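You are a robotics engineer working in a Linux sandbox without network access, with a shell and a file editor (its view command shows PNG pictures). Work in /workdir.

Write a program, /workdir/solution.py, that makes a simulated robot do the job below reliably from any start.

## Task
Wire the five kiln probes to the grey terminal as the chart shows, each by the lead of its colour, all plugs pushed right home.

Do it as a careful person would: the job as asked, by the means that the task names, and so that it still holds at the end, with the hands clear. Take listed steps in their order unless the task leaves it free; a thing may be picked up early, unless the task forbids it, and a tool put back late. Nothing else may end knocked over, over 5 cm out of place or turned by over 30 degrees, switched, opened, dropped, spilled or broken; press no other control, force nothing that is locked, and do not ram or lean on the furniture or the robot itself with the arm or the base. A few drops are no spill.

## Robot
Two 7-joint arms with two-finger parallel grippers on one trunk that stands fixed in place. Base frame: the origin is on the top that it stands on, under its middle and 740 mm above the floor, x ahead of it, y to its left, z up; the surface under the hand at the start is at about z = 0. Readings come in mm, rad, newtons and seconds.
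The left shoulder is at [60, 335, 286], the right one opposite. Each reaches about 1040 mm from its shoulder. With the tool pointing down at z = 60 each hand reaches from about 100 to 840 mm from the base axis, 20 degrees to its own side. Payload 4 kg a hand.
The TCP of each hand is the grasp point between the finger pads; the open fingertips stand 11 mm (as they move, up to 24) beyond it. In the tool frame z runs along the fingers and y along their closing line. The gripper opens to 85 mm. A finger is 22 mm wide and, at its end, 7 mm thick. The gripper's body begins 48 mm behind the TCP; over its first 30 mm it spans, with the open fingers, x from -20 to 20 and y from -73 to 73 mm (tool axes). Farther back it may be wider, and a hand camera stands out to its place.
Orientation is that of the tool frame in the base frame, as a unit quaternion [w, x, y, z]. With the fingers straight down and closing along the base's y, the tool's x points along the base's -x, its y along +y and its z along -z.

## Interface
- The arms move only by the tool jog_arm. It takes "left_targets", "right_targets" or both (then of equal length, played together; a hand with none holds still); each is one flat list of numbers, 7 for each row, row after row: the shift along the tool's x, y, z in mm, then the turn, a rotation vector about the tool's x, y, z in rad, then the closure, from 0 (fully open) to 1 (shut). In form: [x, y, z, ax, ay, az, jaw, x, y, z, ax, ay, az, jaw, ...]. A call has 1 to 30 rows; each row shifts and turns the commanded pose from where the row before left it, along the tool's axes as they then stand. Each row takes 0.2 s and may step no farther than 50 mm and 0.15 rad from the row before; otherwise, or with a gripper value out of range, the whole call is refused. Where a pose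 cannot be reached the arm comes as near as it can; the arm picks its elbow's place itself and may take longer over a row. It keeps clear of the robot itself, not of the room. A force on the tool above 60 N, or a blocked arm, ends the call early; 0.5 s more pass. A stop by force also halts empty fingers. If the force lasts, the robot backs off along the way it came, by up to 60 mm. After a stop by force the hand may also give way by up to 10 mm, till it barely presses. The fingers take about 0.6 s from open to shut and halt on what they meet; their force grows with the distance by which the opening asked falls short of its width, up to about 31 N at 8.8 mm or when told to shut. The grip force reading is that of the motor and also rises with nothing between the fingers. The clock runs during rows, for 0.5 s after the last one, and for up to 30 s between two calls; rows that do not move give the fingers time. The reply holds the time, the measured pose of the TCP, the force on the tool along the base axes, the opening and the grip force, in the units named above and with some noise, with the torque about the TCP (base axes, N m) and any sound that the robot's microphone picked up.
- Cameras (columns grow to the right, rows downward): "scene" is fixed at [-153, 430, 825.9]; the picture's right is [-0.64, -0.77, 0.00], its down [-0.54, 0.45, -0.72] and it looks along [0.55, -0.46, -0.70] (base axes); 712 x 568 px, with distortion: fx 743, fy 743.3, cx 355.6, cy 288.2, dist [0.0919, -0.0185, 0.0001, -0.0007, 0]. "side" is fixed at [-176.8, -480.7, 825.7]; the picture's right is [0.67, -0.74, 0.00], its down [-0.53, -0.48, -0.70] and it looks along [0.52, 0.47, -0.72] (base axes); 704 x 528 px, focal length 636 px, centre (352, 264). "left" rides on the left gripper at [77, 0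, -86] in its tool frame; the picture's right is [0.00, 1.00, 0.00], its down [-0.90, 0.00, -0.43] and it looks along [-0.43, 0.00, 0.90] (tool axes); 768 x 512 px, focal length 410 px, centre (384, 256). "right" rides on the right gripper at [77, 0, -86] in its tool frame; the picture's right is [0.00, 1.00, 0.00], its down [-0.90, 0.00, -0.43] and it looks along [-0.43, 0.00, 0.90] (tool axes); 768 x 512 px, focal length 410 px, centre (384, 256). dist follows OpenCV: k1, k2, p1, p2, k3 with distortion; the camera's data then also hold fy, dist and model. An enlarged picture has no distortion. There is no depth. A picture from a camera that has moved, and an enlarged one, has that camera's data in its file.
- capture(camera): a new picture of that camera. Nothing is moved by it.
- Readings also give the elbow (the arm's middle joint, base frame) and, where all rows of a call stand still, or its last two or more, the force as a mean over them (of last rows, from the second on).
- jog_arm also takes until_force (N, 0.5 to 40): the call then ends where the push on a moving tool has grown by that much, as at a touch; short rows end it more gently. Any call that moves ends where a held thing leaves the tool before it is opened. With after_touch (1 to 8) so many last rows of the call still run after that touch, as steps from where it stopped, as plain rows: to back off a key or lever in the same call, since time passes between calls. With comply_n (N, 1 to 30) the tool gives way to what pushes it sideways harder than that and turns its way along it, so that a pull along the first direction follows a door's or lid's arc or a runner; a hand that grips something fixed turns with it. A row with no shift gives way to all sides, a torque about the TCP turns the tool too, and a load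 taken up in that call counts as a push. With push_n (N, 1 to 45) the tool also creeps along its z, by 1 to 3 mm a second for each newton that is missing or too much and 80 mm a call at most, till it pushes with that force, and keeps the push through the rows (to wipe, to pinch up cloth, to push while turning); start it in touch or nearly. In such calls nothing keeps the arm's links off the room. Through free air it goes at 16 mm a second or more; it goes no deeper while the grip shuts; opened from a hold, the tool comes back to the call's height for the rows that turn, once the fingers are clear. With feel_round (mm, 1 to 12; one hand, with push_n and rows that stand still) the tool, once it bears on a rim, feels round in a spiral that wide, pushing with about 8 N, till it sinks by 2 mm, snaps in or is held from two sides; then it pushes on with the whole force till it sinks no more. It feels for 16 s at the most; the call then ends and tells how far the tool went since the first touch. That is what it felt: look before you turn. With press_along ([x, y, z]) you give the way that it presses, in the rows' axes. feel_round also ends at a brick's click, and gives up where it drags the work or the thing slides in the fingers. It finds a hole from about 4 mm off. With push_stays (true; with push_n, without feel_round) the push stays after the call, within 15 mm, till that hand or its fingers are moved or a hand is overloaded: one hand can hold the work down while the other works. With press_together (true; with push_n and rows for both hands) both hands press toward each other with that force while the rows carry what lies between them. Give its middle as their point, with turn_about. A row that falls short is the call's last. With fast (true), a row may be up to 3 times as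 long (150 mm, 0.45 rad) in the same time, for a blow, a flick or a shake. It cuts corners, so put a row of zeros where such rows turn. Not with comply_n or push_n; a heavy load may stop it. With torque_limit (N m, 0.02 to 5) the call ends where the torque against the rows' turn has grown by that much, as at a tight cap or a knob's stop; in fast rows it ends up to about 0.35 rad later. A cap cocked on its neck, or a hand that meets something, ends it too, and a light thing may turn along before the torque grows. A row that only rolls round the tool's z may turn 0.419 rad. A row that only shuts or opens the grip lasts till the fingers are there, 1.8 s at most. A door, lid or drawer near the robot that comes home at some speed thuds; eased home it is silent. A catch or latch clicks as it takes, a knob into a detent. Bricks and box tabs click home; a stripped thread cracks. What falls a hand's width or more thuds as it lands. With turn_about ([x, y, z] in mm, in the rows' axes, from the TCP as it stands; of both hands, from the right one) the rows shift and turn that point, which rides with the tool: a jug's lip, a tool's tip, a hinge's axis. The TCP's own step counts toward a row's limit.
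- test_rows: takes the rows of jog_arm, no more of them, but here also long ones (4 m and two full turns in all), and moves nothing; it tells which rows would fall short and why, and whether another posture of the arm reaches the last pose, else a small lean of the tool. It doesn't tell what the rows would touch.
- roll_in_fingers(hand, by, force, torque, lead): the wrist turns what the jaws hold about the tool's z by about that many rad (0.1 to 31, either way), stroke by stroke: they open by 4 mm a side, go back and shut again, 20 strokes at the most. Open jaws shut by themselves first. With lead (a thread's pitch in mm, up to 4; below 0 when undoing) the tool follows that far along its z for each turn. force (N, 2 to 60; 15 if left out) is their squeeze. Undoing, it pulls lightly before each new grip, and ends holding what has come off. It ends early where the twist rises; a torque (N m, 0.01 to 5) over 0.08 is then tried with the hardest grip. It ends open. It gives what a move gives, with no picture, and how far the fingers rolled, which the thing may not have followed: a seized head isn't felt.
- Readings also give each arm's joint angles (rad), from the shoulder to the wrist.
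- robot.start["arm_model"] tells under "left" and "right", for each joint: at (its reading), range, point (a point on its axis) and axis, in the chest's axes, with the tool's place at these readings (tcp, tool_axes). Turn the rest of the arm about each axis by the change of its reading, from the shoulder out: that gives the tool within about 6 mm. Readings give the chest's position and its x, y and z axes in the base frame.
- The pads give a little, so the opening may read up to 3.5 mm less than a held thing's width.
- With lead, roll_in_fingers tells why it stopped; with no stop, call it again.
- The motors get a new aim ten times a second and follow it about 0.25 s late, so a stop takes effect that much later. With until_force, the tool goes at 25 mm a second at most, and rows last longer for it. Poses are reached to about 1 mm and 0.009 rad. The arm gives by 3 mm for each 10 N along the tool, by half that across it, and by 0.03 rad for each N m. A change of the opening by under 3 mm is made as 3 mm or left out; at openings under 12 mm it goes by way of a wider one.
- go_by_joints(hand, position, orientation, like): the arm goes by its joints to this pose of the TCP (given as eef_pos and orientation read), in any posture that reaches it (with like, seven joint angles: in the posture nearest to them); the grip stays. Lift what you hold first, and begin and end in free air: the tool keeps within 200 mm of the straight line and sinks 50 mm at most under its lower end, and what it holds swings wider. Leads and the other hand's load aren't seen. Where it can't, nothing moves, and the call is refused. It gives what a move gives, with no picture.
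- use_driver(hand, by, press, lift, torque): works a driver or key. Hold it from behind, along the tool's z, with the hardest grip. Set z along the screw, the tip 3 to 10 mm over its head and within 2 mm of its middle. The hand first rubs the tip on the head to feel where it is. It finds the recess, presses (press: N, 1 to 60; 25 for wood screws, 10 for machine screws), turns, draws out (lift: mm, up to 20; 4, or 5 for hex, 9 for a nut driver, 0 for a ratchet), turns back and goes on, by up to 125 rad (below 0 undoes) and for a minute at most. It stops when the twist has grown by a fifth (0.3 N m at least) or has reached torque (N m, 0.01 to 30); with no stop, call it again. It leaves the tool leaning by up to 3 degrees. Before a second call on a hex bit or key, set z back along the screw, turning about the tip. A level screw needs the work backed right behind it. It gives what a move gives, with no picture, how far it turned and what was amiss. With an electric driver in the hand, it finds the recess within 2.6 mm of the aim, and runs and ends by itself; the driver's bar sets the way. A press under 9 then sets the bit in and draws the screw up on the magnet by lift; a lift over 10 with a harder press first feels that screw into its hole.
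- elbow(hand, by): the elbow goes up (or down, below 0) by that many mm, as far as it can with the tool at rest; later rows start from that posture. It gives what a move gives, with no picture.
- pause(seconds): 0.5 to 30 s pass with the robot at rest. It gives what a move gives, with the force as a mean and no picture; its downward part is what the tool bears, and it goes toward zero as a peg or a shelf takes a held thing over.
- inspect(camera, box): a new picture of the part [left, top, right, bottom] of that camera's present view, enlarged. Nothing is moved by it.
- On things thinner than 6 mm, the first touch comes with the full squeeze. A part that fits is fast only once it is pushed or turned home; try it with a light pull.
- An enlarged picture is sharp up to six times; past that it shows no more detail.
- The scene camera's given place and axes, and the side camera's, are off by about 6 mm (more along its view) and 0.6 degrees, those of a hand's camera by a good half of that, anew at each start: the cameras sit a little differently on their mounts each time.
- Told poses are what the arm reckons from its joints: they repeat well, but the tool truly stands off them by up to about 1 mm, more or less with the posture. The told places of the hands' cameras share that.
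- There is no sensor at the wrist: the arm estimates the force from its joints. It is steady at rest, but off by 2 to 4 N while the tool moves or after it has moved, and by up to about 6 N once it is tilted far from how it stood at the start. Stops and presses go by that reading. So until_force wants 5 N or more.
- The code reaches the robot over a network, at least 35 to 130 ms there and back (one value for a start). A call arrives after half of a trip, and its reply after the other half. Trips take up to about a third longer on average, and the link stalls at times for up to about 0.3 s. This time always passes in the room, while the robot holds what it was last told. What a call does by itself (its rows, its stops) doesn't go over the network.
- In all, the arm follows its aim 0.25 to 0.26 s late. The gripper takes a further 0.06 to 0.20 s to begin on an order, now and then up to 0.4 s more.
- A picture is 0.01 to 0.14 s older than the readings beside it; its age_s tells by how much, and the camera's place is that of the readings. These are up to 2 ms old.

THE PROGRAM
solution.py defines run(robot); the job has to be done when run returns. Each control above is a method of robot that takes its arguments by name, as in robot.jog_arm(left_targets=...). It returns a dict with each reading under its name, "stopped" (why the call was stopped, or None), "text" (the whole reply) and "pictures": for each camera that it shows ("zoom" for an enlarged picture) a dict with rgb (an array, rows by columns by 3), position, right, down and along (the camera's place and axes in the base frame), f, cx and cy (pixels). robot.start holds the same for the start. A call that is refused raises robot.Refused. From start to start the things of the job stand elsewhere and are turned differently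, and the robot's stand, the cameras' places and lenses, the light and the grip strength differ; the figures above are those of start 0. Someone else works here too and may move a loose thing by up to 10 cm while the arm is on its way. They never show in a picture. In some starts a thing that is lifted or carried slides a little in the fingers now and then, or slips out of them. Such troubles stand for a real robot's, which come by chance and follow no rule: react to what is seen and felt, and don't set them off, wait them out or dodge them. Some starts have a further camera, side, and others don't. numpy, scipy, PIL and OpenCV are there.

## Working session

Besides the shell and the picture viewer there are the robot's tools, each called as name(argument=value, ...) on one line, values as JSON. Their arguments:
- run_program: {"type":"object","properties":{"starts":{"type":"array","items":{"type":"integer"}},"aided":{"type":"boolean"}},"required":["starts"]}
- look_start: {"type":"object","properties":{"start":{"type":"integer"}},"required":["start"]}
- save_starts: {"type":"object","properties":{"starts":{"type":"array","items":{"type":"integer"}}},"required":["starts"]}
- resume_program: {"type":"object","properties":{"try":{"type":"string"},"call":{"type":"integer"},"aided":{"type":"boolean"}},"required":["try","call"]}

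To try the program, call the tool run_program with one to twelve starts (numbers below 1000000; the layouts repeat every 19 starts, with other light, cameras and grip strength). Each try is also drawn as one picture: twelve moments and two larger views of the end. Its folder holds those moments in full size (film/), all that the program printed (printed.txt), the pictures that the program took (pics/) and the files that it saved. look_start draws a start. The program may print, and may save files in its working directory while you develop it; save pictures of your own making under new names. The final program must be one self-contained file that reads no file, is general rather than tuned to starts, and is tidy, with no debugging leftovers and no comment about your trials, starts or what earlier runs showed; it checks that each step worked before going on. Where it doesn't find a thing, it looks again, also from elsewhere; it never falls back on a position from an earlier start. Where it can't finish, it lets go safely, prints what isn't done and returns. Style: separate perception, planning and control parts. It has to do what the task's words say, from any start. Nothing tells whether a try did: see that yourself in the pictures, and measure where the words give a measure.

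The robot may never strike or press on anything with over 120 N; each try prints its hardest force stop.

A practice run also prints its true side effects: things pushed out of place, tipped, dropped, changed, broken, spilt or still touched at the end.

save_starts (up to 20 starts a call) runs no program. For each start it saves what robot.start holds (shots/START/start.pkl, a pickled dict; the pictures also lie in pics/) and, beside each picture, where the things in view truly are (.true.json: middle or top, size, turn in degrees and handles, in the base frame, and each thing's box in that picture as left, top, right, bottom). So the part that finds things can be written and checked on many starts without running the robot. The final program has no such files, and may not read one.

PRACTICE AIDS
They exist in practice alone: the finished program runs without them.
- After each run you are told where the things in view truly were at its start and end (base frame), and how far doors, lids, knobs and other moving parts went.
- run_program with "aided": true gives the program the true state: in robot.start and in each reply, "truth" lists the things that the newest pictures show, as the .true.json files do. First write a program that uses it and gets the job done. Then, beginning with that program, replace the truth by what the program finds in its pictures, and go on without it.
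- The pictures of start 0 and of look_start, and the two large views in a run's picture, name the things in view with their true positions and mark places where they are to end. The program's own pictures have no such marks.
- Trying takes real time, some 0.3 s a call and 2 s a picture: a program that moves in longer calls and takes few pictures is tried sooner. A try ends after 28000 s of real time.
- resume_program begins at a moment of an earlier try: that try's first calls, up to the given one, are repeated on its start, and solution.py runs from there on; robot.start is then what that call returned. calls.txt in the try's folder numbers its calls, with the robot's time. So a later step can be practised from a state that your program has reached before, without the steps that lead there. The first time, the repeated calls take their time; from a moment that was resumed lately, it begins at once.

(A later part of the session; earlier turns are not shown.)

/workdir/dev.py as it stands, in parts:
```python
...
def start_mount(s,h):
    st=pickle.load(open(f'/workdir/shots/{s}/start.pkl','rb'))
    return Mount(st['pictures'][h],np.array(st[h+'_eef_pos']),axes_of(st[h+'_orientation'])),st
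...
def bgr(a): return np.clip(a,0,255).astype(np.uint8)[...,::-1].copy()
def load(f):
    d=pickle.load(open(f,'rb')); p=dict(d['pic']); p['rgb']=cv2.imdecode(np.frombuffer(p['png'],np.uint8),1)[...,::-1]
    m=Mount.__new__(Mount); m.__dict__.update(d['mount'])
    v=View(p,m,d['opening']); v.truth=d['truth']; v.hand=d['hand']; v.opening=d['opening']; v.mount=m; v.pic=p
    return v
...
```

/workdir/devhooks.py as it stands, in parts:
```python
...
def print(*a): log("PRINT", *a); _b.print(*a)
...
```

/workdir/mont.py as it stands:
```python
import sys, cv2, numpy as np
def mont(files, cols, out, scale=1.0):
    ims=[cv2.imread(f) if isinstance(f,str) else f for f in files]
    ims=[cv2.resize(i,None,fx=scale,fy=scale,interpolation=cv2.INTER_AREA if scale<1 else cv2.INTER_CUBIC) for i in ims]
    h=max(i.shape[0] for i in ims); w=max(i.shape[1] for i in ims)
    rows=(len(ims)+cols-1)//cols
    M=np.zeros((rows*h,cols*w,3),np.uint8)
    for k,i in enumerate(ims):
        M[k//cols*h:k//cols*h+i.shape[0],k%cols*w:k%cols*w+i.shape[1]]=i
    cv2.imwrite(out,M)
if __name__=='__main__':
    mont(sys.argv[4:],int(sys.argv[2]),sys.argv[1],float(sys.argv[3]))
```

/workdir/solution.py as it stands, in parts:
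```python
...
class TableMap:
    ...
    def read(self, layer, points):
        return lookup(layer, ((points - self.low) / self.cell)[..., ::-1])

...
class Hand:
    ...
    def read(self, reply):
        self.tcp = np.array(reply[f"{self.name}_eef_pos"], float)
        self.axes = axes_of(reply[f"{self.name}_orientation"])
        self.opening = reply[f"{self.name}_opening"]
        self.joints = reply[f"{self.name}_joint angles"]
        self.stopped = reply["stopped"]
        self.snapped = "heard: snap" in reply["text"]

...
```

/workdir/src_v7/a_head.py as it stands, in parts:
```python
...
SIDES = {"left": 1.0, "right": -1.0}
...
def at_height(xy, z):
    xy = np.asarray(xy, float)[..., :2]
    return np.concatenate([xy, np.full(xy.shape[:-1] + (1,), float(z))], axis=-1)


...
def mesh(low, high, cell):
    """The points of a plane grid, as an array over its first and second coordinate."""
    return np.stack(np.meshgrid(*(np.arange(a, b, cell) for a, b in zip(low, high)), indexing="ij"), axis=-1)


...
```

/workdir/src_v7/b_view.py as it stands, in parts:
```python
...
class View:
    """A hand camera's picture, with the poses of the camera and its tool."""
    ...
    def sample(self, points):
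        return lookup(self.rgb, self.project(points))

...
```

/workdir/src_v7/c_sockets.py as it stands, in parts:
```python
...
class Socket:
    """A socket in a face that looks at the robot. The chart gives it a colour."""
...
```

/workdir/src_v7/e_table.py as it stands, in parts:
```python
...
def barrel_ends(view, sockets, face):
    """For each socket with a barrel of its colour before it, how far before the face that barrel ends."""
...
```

run_program(starts=[474,100020,200025,300013,400001,900000])

```text
start 474: the program ran to its end; ended at 935 s after 418 calls; force stops 0; side effects: none; picture: runs/033_start474/film.png
truly, at the start (base frame, mm): red lead middle [408.0, -245.0, 3.0]; red plug middle [427.0, 14.0, 7.0], turned -4.0 degrees; red plug middle [387.0, -504.0, 7.0], turned 175.0 degrees; yellow lead middle [173.0, -163.0, 3.0]; yellow plug middle [188.0, 96.0, 7.0], turned 176.0 degrees; yellow plug middle [158.0, -423.0, 7.0], turned -3.0 degrees; green lead middle [301.0, -120.0, 3.0]; green plug middle [296.0, 140.0, 7.0], turned -179.0 degrees; green plug middle [308.0, -379.0, 7.0], turned 2.0 degrees; black lead middle [407.0, -42.0, 3.0]; black plug middle [426.0, 218.0, 7.0], turned 176.0 degrees; black plug middle [390.0, -301.0, 7.0], turned -3.0 degrees; blue lead middle [227.0, -205.0, 3.0]; blue plug middle [250.0, 54.0, 7.0], turned -5.0 degrees; blue plug middle [202.0, -464.0, 7.0], turned 174.0 degrees
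truly, at the end (base frame, mm): red lead middle [347.0, 76.0, 20.0]; red plug middle [455.0, 250.0, 50.0], turned 89.0 degrees; red plug middle [455.0, -50.0, 50.0], turned -178.0 degrees; yellow lead middle [337.0, 57.0, 28.0]; yellow plug middle [455.0, 175.0, 50.0], turned 85.0 degrees; yellow plug middle [455.0, -100.0, 50.0], turned -94.0 degrees; green lead middle [321.0, 23.0, 22.0]; green plug middle [455.0, 100.0, 50.0], turned -87.0 degrees; green plug middle [455.0, 0.0, 50.0], turned -91.0 degrees; black lead middle [319.0, -252.0, 21.0]; black plug middle [455.0, -200.0, 50.0], turned -88.0 degrees; black plug middle [455.0, -315.0, 50.0], turned 95.0 degrees; blue lead middle [329.0, -286.0, 26.0]; blue plug middle [455.0, -150.0, 50.0], turned -87.0 degrees; blue plug middle [455.0, -420.0, 50.0], turned -93.0 degrees; wiring chart middle [694.0, -156.0, 133.0], turned -96.0 degrees
The green plug needs another try: the hand was held back.
The green plug needs another try: it slipped out of the fingers.
All five probes are wired.

start 100020: the program ran to its end; ended at 888 s after 399 calls; force stops 0; side effects: none; picture: runs/033_start100020/film.png
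truly, at the start (base frame, mm): red lead middle [339.0, -65.0, 3.0]; red plug middle [336.0, 195.0, 7.0], turned 1.0 degrees; red plug middle [340.0, -325.0, 7.0], turned 180.0 degrees; yellow lead middle [173.0, -54.0, 3.0]; yellow plug middle [182.0, 205.0, 7.0], turned 178.0 degrees; yellow plug middle [165.0, -314.0, 7.0], turned -1.0 degrees; green lead middle [380.0, -144.0, 3.0]; green plug middle [432.0, 97.0, 7.0], turned 146.0 degrees; green plug middle [416.0, -398.0, 7.0], turned 10.0 degrees; black lead middle [406.0, -31.0, 3.0]; black plug middle [411.0, 227.0, 7.0], turned 178.0 degrees; black plug middle [444.0, -281.0, 7.0], turned 23.0 degrees; blue lead middle [227.0, -151.0, 3.0]; blue plug middle [187.0, 106.0, 7.0], turned 9.0 degrees; blue plug middle [266.0, -408.0, 7.0], turned -172.0 degrees; wiring chart middle [714.0, -145.0, 133.0], turned -90.0 degrees
truly, at the end (base frame, mm): red lead middle [344.0, 84.0, 20.0]; red plug middle [455.0, 250.0, 50.0], turned 86.0 degrees; red plug middle [455.0, -50.0, 50.0], turned 94.0 degrees; yellow lead middle [333.0, 51.0, 26.0]; yellow plug middle [455.0, 175.0, 50.0], turned -90.0 degrees; yellow plug middle [455.0, -100.0, 50.0], turned -90.0 degrees; green lead middle [320.0, 49.0, 21.0]; green plug middle [455.0, 100.0, 50.0], turned 84.0 degrees; green plug middle [455.0, 0.0, 50.0], turned -91.0 degrees; black lead middle [318.0, -238.0, 29.0]; black plug middle [455.0, -200.0, 50.0], turned -91.0 degrees; black plug middle [455.0, -315.0, 50.0], turned 90.0 degrees; blue lead middle [331.0, -286.0, 23.0]; blue plug middle [455.0, -150.0, 50.0], turned -75.0 degrees; blue plug middle [455.0, -420.0, 50.0], turned -91.0 degrees; wiring chart middle [714.0, -145.0, 133.0], turned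 -90.0 degrees
The yellow plug needs another try: it sits badly in the fingers.
All five probes are wired.

start 200025: the program ran to its end; ended at 1363 s after 701 calls; force stops 0; side effects: none; picture: runs/033_start200025/film.png
truly, at the start (base frame, mm): red lead middle [231.0, -60.0, 3.0]; red plug middle [234.0, 199.0, 7.0], turned 178.0 degrees; red plug middle [234.0, -320.0, 7.0], turned 1.0 degrees; yellow lead middle [201.0, 179.0, 4.0]; yellow plug middle [202.0, 438.0, 7.0], turned -2.0 degrees; yellow plug middle [219.0, -77.0, 8.0], turned -153.0 degrees; green lead middle [209.0, 42.0, 4.0]; green plug middle [217.0, 299.0, 7.0], turned -3.0 degrees; green plug middle [206.0, -215.0, 7.0], turned -175.0 degrees; black lead middle [322.0, 97.0, 3.0]; black plug middle [307.0, 357.0, 7.0], turned -177.0 degrees; black plug middle [340.0, -162.0, 7.0], turned 4.0 degrees; blue lead middle [121.0, 14.0, 3.0]; blue plug middle [133.0, 274.0, 7.0], turned -2.0 degrees; blue plug middle [108.0, -246.0, 7.0], turned 177.0 degrees; wiring chart middle [606.0, -15.0, 133.0], turned -93.0 degrees
truly, at the end (base frame, mm): red lead middle [281.0, 264.0, 20.0]; red plug middle [355.0, 400.0, 50.0], turned 89.0 degrees; red plug middle [355.0, 100.0, 50.0], turned -91.0 degrees; yellow lead middle [292.0, 171.0, 22.0]; yellow plug middle [355.0, 325.0, 50.0], turned -90.0 degrees; yellow plug middle [355.0, 50.0, 50.0], turned 91.0 degrees; green lead middle [288.0, 170.0, 19.0]; green plug middle [355.0, 250.0, 50.0], turned 90.0 degrees; green plug middle [355.0, 150.0, 50.0], turned -92.0 degrees; black lead middle [261.0, -39.0, 32.0]; black plug middle [355.0, -50.0, 50.0], turned -90.0 degrees; black plug middle [355.0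, -165.0, 50.0], turned -90.0 degrees; blue lead middle [230.0, -134.0, 25.0]; blue plug middle [355.0, 0.0, 50.0], turned -73.0 degrees; blue plug middle [355.0, -270.0, 50.0], turned -92.0 degrees; wiring chart middle [606.0, -15.0, 133.0], turned -93.0 degrees
The black plug needs another try: it sits badly in the fingers.
The black plug needs another try: it slipped out of the fingers.
The yellow plug needs another try: the arm didn't get there.
The blue plug needs another try: the fingers missed it.
Not done: a plug still seems to stand proud.

start 300013: the program ran to its end; ended at 814 s after 369 calls; force stops 0; side effects: none; picture: runs/033_start300013/film.png
truly, at the start (base frame, mm): red lead middle [288.0, -48.0, 3.0]; red plug middle [279.0, 211.0, 7.0], turned 2.0 degrees; red plug middle [295.0, -308.0, 7.0], turned -179.0 degrees; yellow lead middle [146.0, 50.0, 3.0]; yellow plug middle [142.0, 309.0, 7.0], turned -180.0 degrees; yellow plug middle [150.0, -211.0, 7.0], turned 1.0 degrees; green lead middle [246.0, 30.0, 3.0]; green plug middle [246.0, 290.0, 7.0], turned 179.0 degrees; green plug middle [246.0, -230.0, 7.0], turned 0.0 degrees; black lead middle [340.0, 119.0, 3.0]; black plug middle [355.0, 379.0, 7.0], turned 177.0 degrees; black plug middle [328.0, -140.0, 7.0], turned -2.0 degrees; blue lead middle [196.0, 111.0, 3.0]; blue plug middle [183.0, 370.0, 7.0], turned 3.0 degrees; blue plug middle [208.0, -149.0, 7.0], turned -178.0 degrees; wiring chart middle [646.0, 4.0, 133.0], turned -93.0 degrees
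truly, at the end (base frame, mm): red lead middle [339.0, 248.0, 24.0]; red plug middle [405.0, 400.0, 50.0], turned -90.0 degrees; red plug middle [405.0, 100.0, 50.0], turned -90.0 degrees; yellow lead middle [282.0, 191.0, 25.0]; yellow plug middle [405.0, 325.0, 50.0], turned -89.0 degrees; yellow plug middle [405.0, 50.0, 50.0], turned -91.0 degrees; green lead middle [277.0, 172.0, 21.0]; green plug middle [405.0, 250.0, 50.0], turned -90.0 degrees; green plug middle [405.0, 150.0, 50.0], turned 95.0 degrees; black lead middle [273.0, -79.0, 20.0]; black plug middle [405.0, -50.0, 50.0], turned -89.0 degrees; black plug middle [405.0, -165.0, 50.0], turned 94.0 degrees; blue lead middle [280.0, -137.0, 24.0]; blue plug middle [405.0, 0.0, 50.0], turned -89.0 degrees; blue plug middle [405.0, -270.0, 50.0], turned -91.0 degrees; wiring chart middle [646.0, 4.0, 133.0], turned -93.0 degrees
The green plug needs another try: the arm didn't get there.
All five probes are wired.

start 400001: the program ran to its end; ended at 724 s after 312 calls; force stops 0; side effects: none; picture: runs/033_start400001/film.png
truly, at the start (base frame, mm): red lead middle [298.0, -134.0, 4.0]; red plug middle [311.0, 116.0, 7.0], turned -17.0 degrees; red plug middle [313.0, -388.0, 7.0], turned 177.0 degrees; yellow lead middle [124.0, 6.0, 3.0]; yellow plug middle [137.0, 266.0, 7.0], turned 177.0 degrees; yellow plug middle [112.0, -254.0, 7.0], turned -2.0 degrees; green lead middle [255.0, -166.0, 3.0]; green plug middle [251.0, 94.0, 7.0], turned -180.0 degrees; green plug middle [259.0, -426.0, 7.0], turned 1.0 degrees; black lead middle [316.0, -4.0, 3.0]; black plug middle [328.0, 250.0, 7.0], turned 1.0 degrees; black plug middle [234.0, -246.0, 8.0],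 turned 155.0 degrees; blue lead middle [198.0, -130.0, 3.0]; blue plug middle [184.0, 129.0, 7.0], turned 4.0 degrees; blue plug middle [212.0, -390.0, 7.0], turned -177.0 degrees; wiring chart middle [646.0, -120.0, 133.0], turned -89.0 degrees
truly, at the end (base frame, mm): red lead middle [288.0, 152.0, 21.0]; red plug middle [405.0, 300.0, 50.0], turned 88.0 degrees; red plug middle [405.0, 0.0, 50.0], turned -93.0 degrees; yellow lead middle [288.0, 107.0, 27.0]; yellow plug middle [405.0, 225.0, 50.0], turned 81.0 degrees; yellow plug middle [405.0, -50.0, 50.0], turned -94.0 degrees; green lead middle [271.0, 92.0, 21.0]; green plug middle [405.0, 150.0, 50.0], turned 88.0 degrees; green plug middle [405.0, 50.0, 50.0], turned -91.0 degrees; black lead middle [319.0, -163.0, 20.0]; black plug middle [405.0, -150.0, 50.0], turned -88.0 degrees; black plug middle [405.0, -265.0, 50.0], turned 90.0 degrees; blue lead middle [282.0, -241.0, 22.0]; blue plug middle [405.0, -100.0, 50.0], turned 87.0 degrees; blue plug middle [405.0, -370.0, 50.0], turned -95.0 degrees; wiring chart middle [646.0, -120.0, 133.0], turned -89.0 degrees
All five probes are wired.

start 900000: the program ran to its end; ended at 713 s after 322 calls; force stops 0; side effects: none; picture: runs/033_start900000/film.png
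truly, at the start (base frame, mm): red lead middle [332.0, -181.0, 3.0]; red plug middle [324.0, 79.0, 7.0], turned 2.0 degrees; red plug middle [338.0, -441.0, 7.0], turned -179.0 degrees; yellow lead middle [192.0, -89.0, 3.0]; yellow plug middle [169.0, 170.0, 7.0], turned -175.0 degrees; yellow plug middle [217.0, -348.0, 7.0], turned 6.0 degrees; green lead middle [307.0, -40.0, 3.0]; green plug middle [315.0, 220.0, 7.0], turned 178.0 degrees; green plug middle [301.0, -299.0, 7.0], turned -1.0 degrees; black lead middle [374.0, 50.0, 3.0]; black plug middle [345.0, 309.0, 7.0], turned -174.0 degrees; black plug middle [404.0, -208.0, 7.0], turned 7.0 degrees; blue lead middle [256.0, 16.0, 3.0]; blue plug middle [274.0, 275.0, 7.0], turned -4.0 degrees; blue plug middle [236.0, -243.0, 7.0], turned 175.0 degrees; wiring chart middle [692.0, -119.0, 133.0], turned -88.0 degrees
truly, at the end (base frame, mm): red lead middle [339.0, 140.0, 21.0]; red plug middle [455.0, 300.0, 50.0], turned -88.0 degrees; red plug middle [455.0, 0.0, 50.0], turned -91.0 degrees; yellow lead middle [331.0, 78.0, 23.0]; yellow plug middle [455.0, 225.0, 50.0], turned 87.0 degrees; yellow plug middle [455.0, -50.0, 50.0], turned 92.0 degrees; green lead middle [331.0, 87.0, 21.0]; green plug middle [455.0, 150.0, 50.0], turned -88.0 degrees; green plug middle [455.0, 50.0, 50.0], turned 93.0 degrees; black lead middle [316.0, -198.0, 29.0]; black plug middle [455.0, -150.0, 50.0], turned 89.0 degrees; black plug middle [455.0, -265.0, 50.0], turned 90.0 degrees; blue lead middle [332.0, -236.0, 21.0]; blue plug middle [455.0, -100.0, 50.0], turned 89.0 degrees; blue plug middle [455.0, -370.0, 50.0], turned 91.0 degrees; wiring chart middle [692.0, -119.0, 133.0], turned -88.0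 degrees
All five probes are wired.
```

```bash
cd /workdir; tail -45 runs/033_start200025/calls.txt | cut -c1-130; ls runs/033_start200025/pics | tail -8
```

```text
657 1289.0 s jog_arm
658 1290.6 s jog_arm
659 1292.1 s jog_arm
660 1293.1 s jog_arm
661 1293.8 s jog_arm
662 1295.0 s jog_arm
663 1296.8 s jog_arm
664 1298.3 s jog_arm
665 1299.3 s jog_arm
666 1300.1 s jog_arm
667 1301.2 s jog_arm
668 1303.4 s jog_arm
669 1304.9 s jog_arm
670 1305.9 s jog_arm
671 1306.6 s jog_arm
672 1307.6 s jog_arm
673 1308.6 s jog_arm
674 1317.8 s jog_arm
675 1320.4 s jog_arm
676 1321.7 s jog_arm
677 1321.8 s capture
678 1322.2 s capture
679 1325.1 s jog_arm
680 1327.7 s jog_arm
681 1329.2 s jog_arm
682 1330.4 s jog_arm
683 1332.1 s jog_arm
684 1333.6 s jog_arm
685 1334.6 s jog_arm
686 1335.4 s jog_arm
687 1336.3 s jog_arm
688 1338.3 s jog_arm
689 1339.7 s jog_arm
690 1340.9 s jog_arm
691 1341.7 s jog_arm
692 1342.7 s jog_arm
693 1344.6 s jog_arm
694 1346.1 s jog_arm
695 1347.1 s jog_arm
696 1347.9 s jog_arm
697 1349.0 s jog_arm
698 1350.2 s jog_arm
699 1359.5 s jog_arm
700 1361.8 s jog_arm
701 1363.1 s jog_arm
709_left.json
709_left.png
710_right.json
710_right.png
735_left.json
735_left.png
736_right.json
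736_right.png
```

View /workdir/runs/033_start200025/film.png

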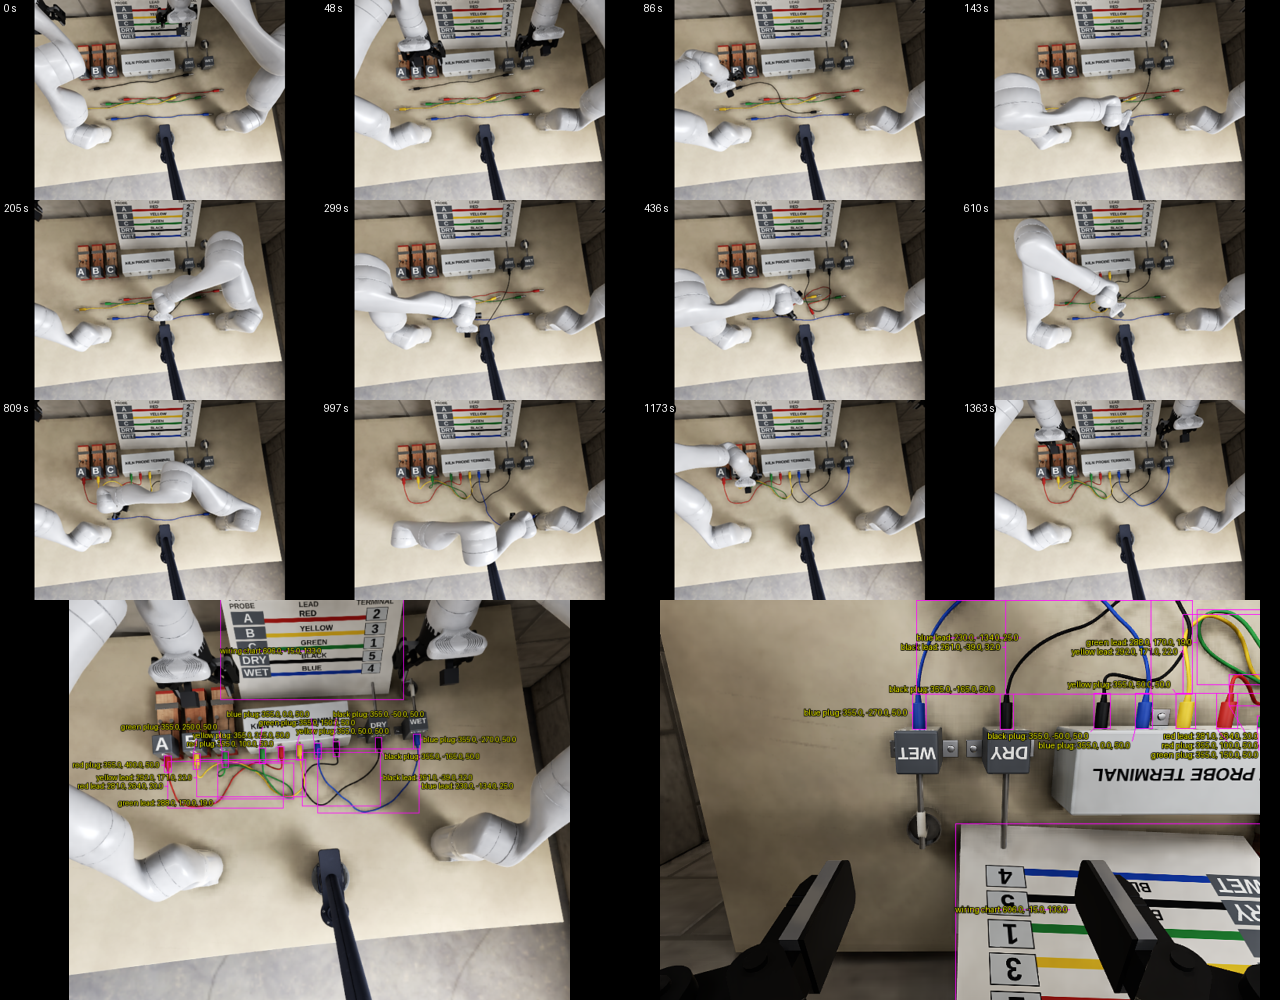

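```bash
cd /workdir && cat > t48.py <<'E'
from dev import *
from PIL import Image
d='runs/033_start200025/pics/'
fs=sorted(glob.glob(d+'*.json'))
S=[('red',400),('red',100),('yellow',325),('yellow',50),('green',250),('green',150),('black',-50),('black',-165),('blue',0),('blue',-270)]
socks=[Socket(np.array([360.,y]),None,False,c) for c,y in S]
print(json.load(open(fs[-1])))
ims=[]
for f in fs[-4:]:
    j=json.load(open(f)); j['rgb']=np.array(Image.open(f[:-4]+'png').convert('RGB'))
    h='left' if 'left' in f else 'right'
    m,_=start_mount(int(glob.glob('shots/*')[0].split('/')[1]),h)
    v=View(j,m,85)
    e=barrel_ends(v,[s for s in socks if SIDES[h]*(s.xy[1]-65)>=0],360)
    print(f[-16:],[(s.colour,s.xy[1],x) for s,x in e.items()])
    lo,hi=((65,440) if h=='left' else (-310,65))
    ims.append(bgr(v.sample(at_height(mesh((270,lo),(380,hi),0.25),50)))[::-1,::-1].copy())
mont(ims[-2:],1,'view/a.png',1.0)
E
python3 t48.py
```

```text
{'position': [332.5, -124.2, 405.2], 'right': [-0.0007, 1.0, -0.0058], 'down': [0.9956, 0.0013, 0.0948], 'along': [0.0948, -0.0057, -0.9955], 'f': 409.6, 'cx': 384.0, 'cy': 256.0, 'age_s': 0.041}
cs/709_left.json [('red', np.float64(400.0), np.float64(30.0)), ('red', np.float64(100.0), np.float64(29.0)), ('yellow', np.float64(325.0), np.float64(30.0)), ('green', np.float64(250.0), np.float64(35.5)), ('green', np.float64(150.0), np.float64(29.5))]
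s/710_right.json [('yellow', np.float64(50.0), np.float64(29.5)), ('black', np.float64(-50.0), np.float64(29.0)), ('black', np.float64(-165.0), np.float64(29.0)), ('blue', np.float64(0.0), np.float64(29.0)), ('blue', np.float64(-270.0), np.float64(29.5))]
cs/735_left.json [('red', np.float64(400.0), np.float64(30.5)), ('red', np.float64(100.0), np.float64(29.0)), ('yellow', np.float64(325.0), np.float64(30.0)), ('green', np.float64(250.0), np.float64(35.5)), ('green', np.float64(150.0), np.float64(29.5))]
s/736_right.json [('yellow', np.float64(50.0), np.float64(29.5)), ('black', np.float64(-50.0), np.float64(28.0)), ('black', np.float64(-165.0), np.float64(29.0)), ('blue', np.float64(0.0), np.float64(28.5)), ('blue', np.float64(-270.0), np.float64(29.0))]
```

View /workdir/view/a.png

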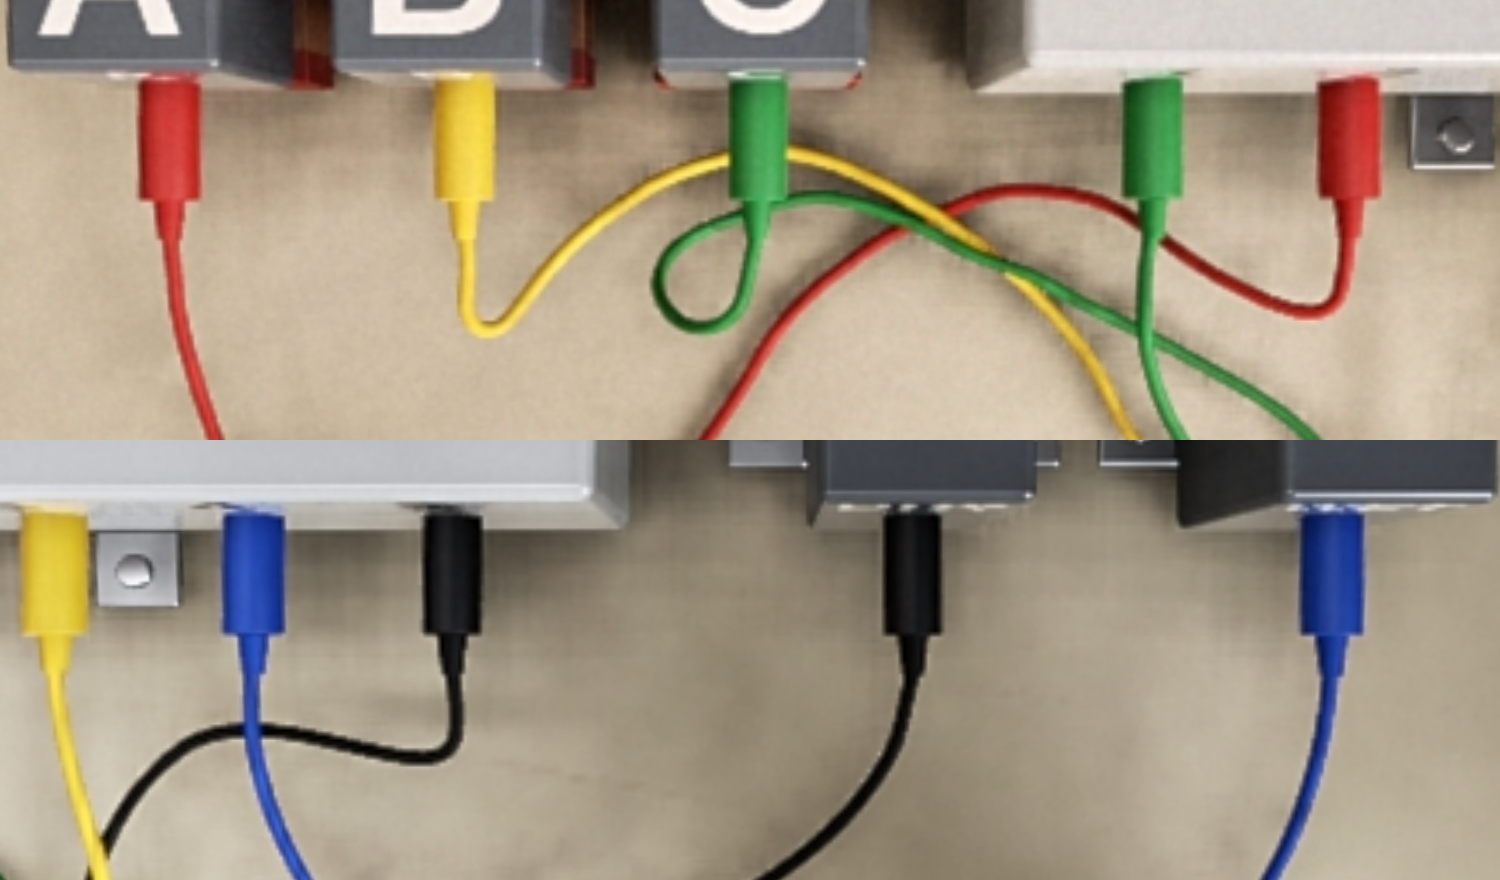

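```bash
cd /workdir && cat src/[a-y]_*.py | cmp - solution.py && echo "solution.py is the clean build"; grep -nE "open\(|pickle|truth|log\(|imwrite|import os|start [0-9]" solution.py; grep -n "#" solution.py | grep -v -- "-----" | cut -c1-150; echo; F=$(ls runs/03[0-3]_*/printed.txt); echo tries $(echo "$F" | wc -l); for k in "another try" slipped "held back" missed "sits badly" "get there" "no free place" "Not done"; do echo "$k: $(grep -l "$k" $F | wc -l) tries, $(cat $F | grep -c "$k") times"; done
```

```text
solution.py is the clean build
299:    shade = np.log(cv2.GaussianBlur(view.rgb.mean(axis=2), (0, 0), blur) + 12)
1026:def into_the_open(side, pose, end, row):
1326:    if hand.pull(into_the_open(hand.side, low, end, row)[:3] + 30 * UP - start, HAUL_FORCE):
1413:            spot = into_the_open(hand.side, spot, spot[:2], row)
19:# The leads. Distances along a plug count from its shoulder, where the pin begins.
26:# The terminal, the probes and the table.
31:# The robot.
45:# Geometry
117:# Perception: cameras
129:# How each lead's red, green and blue compare with those of the table.
150:    # Black plastic is very dark, or bluish where it shines. Shadows are warm.
281:# Perception: sockets and their labels
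397:# Perception: the chart
400:# Where a line's two labels stand: along its coloured bar, and in lines from it.
483:# Perception: leads on the table
521:            if colour == "black":  # A plug has dark parts and a shadow too, but not on both its sides.
639:        # A pin may pass for black, but it is never as dark as the sleeve.
681:# Perception: the plug in the hand
725:        change[..., 1] -= expected.ahead * np.minimum(holds[..., 2], 0)  # A plug that lay nose down had its back up.
730:    for edges in (rough, sharp):  # The mouth's rim looks much like the pin's nose.
740:# Planning
747:    along: float        # where on the plug the pads go
748:    depth: float        # how far beyond the TCP the plug's axis then is
749:    gap: float          # the opening on the way down
750:    widths: tuple       # between which openings the plug is truly held
751:    turns: tuple        # the tool's yaw against the plug's, in degrees
752:    skews: tuple        # by how many degrees that yaw may be off
753:    pitches: tuple      # the tool's lean, in degrees
754:    asides: tuple       # how far the pads may stand off the plug's axis
755:    slide: float        # how far to draw the plug along itself, out from under cables
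756:    free: tuple         # the stretch of the plug that no cable may lie on
765:# Shut pads also take along a raised cable that runs above them.
773:SPRING_BACK = 0.6  # how far its cable may turn a plug that is let go
1050:    cost += 0.03 * np.maximum(135 - spots[:, 0] - 100 * np.cos(poses[:, 2]), 0)  # Its cable may push it out of sight.
1085:# Control: hands
1258:# Control: handling a plug
1265:CASE_CLEARANCE, WELL_IN = 16.5, 32.0  # from the TCP to the face
1434:# Control: the job

tries 24
another try: 13 tries, 23 times
slipped: 8 tries, 8 times
held back: 4 tries, 6 times
missed: 2 tries, 2 times
sits badly: 3 tries, 3 times
get there: 2 tries, 2 times
no free place: 1 tries, 2 times
Not done: 1 tries, 1 times
```

```bash
cd /workdir && cat src/[a-y]_*.py | cmp - solution.py && echo "identical to build" && python3 -c "import ast;ast.parse(open('solution.py').read());print('parses')" && wc -l solution.py && grep -nE "open\(|truth|pickle|imwrite|np\.save|\.save\(" solution.py | head
```

```text
identical to build
parses
1721 solution.py
1026:def into_the_open(side, pose, end, row):
1326:    if hand.pull(into_the_open(hand.side, low, end, row)[:3] + 30 * UP - start, HAUL_FORCE):
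1413:            spot = into_the_open(hand.side, spot, spot[:2], row)
```

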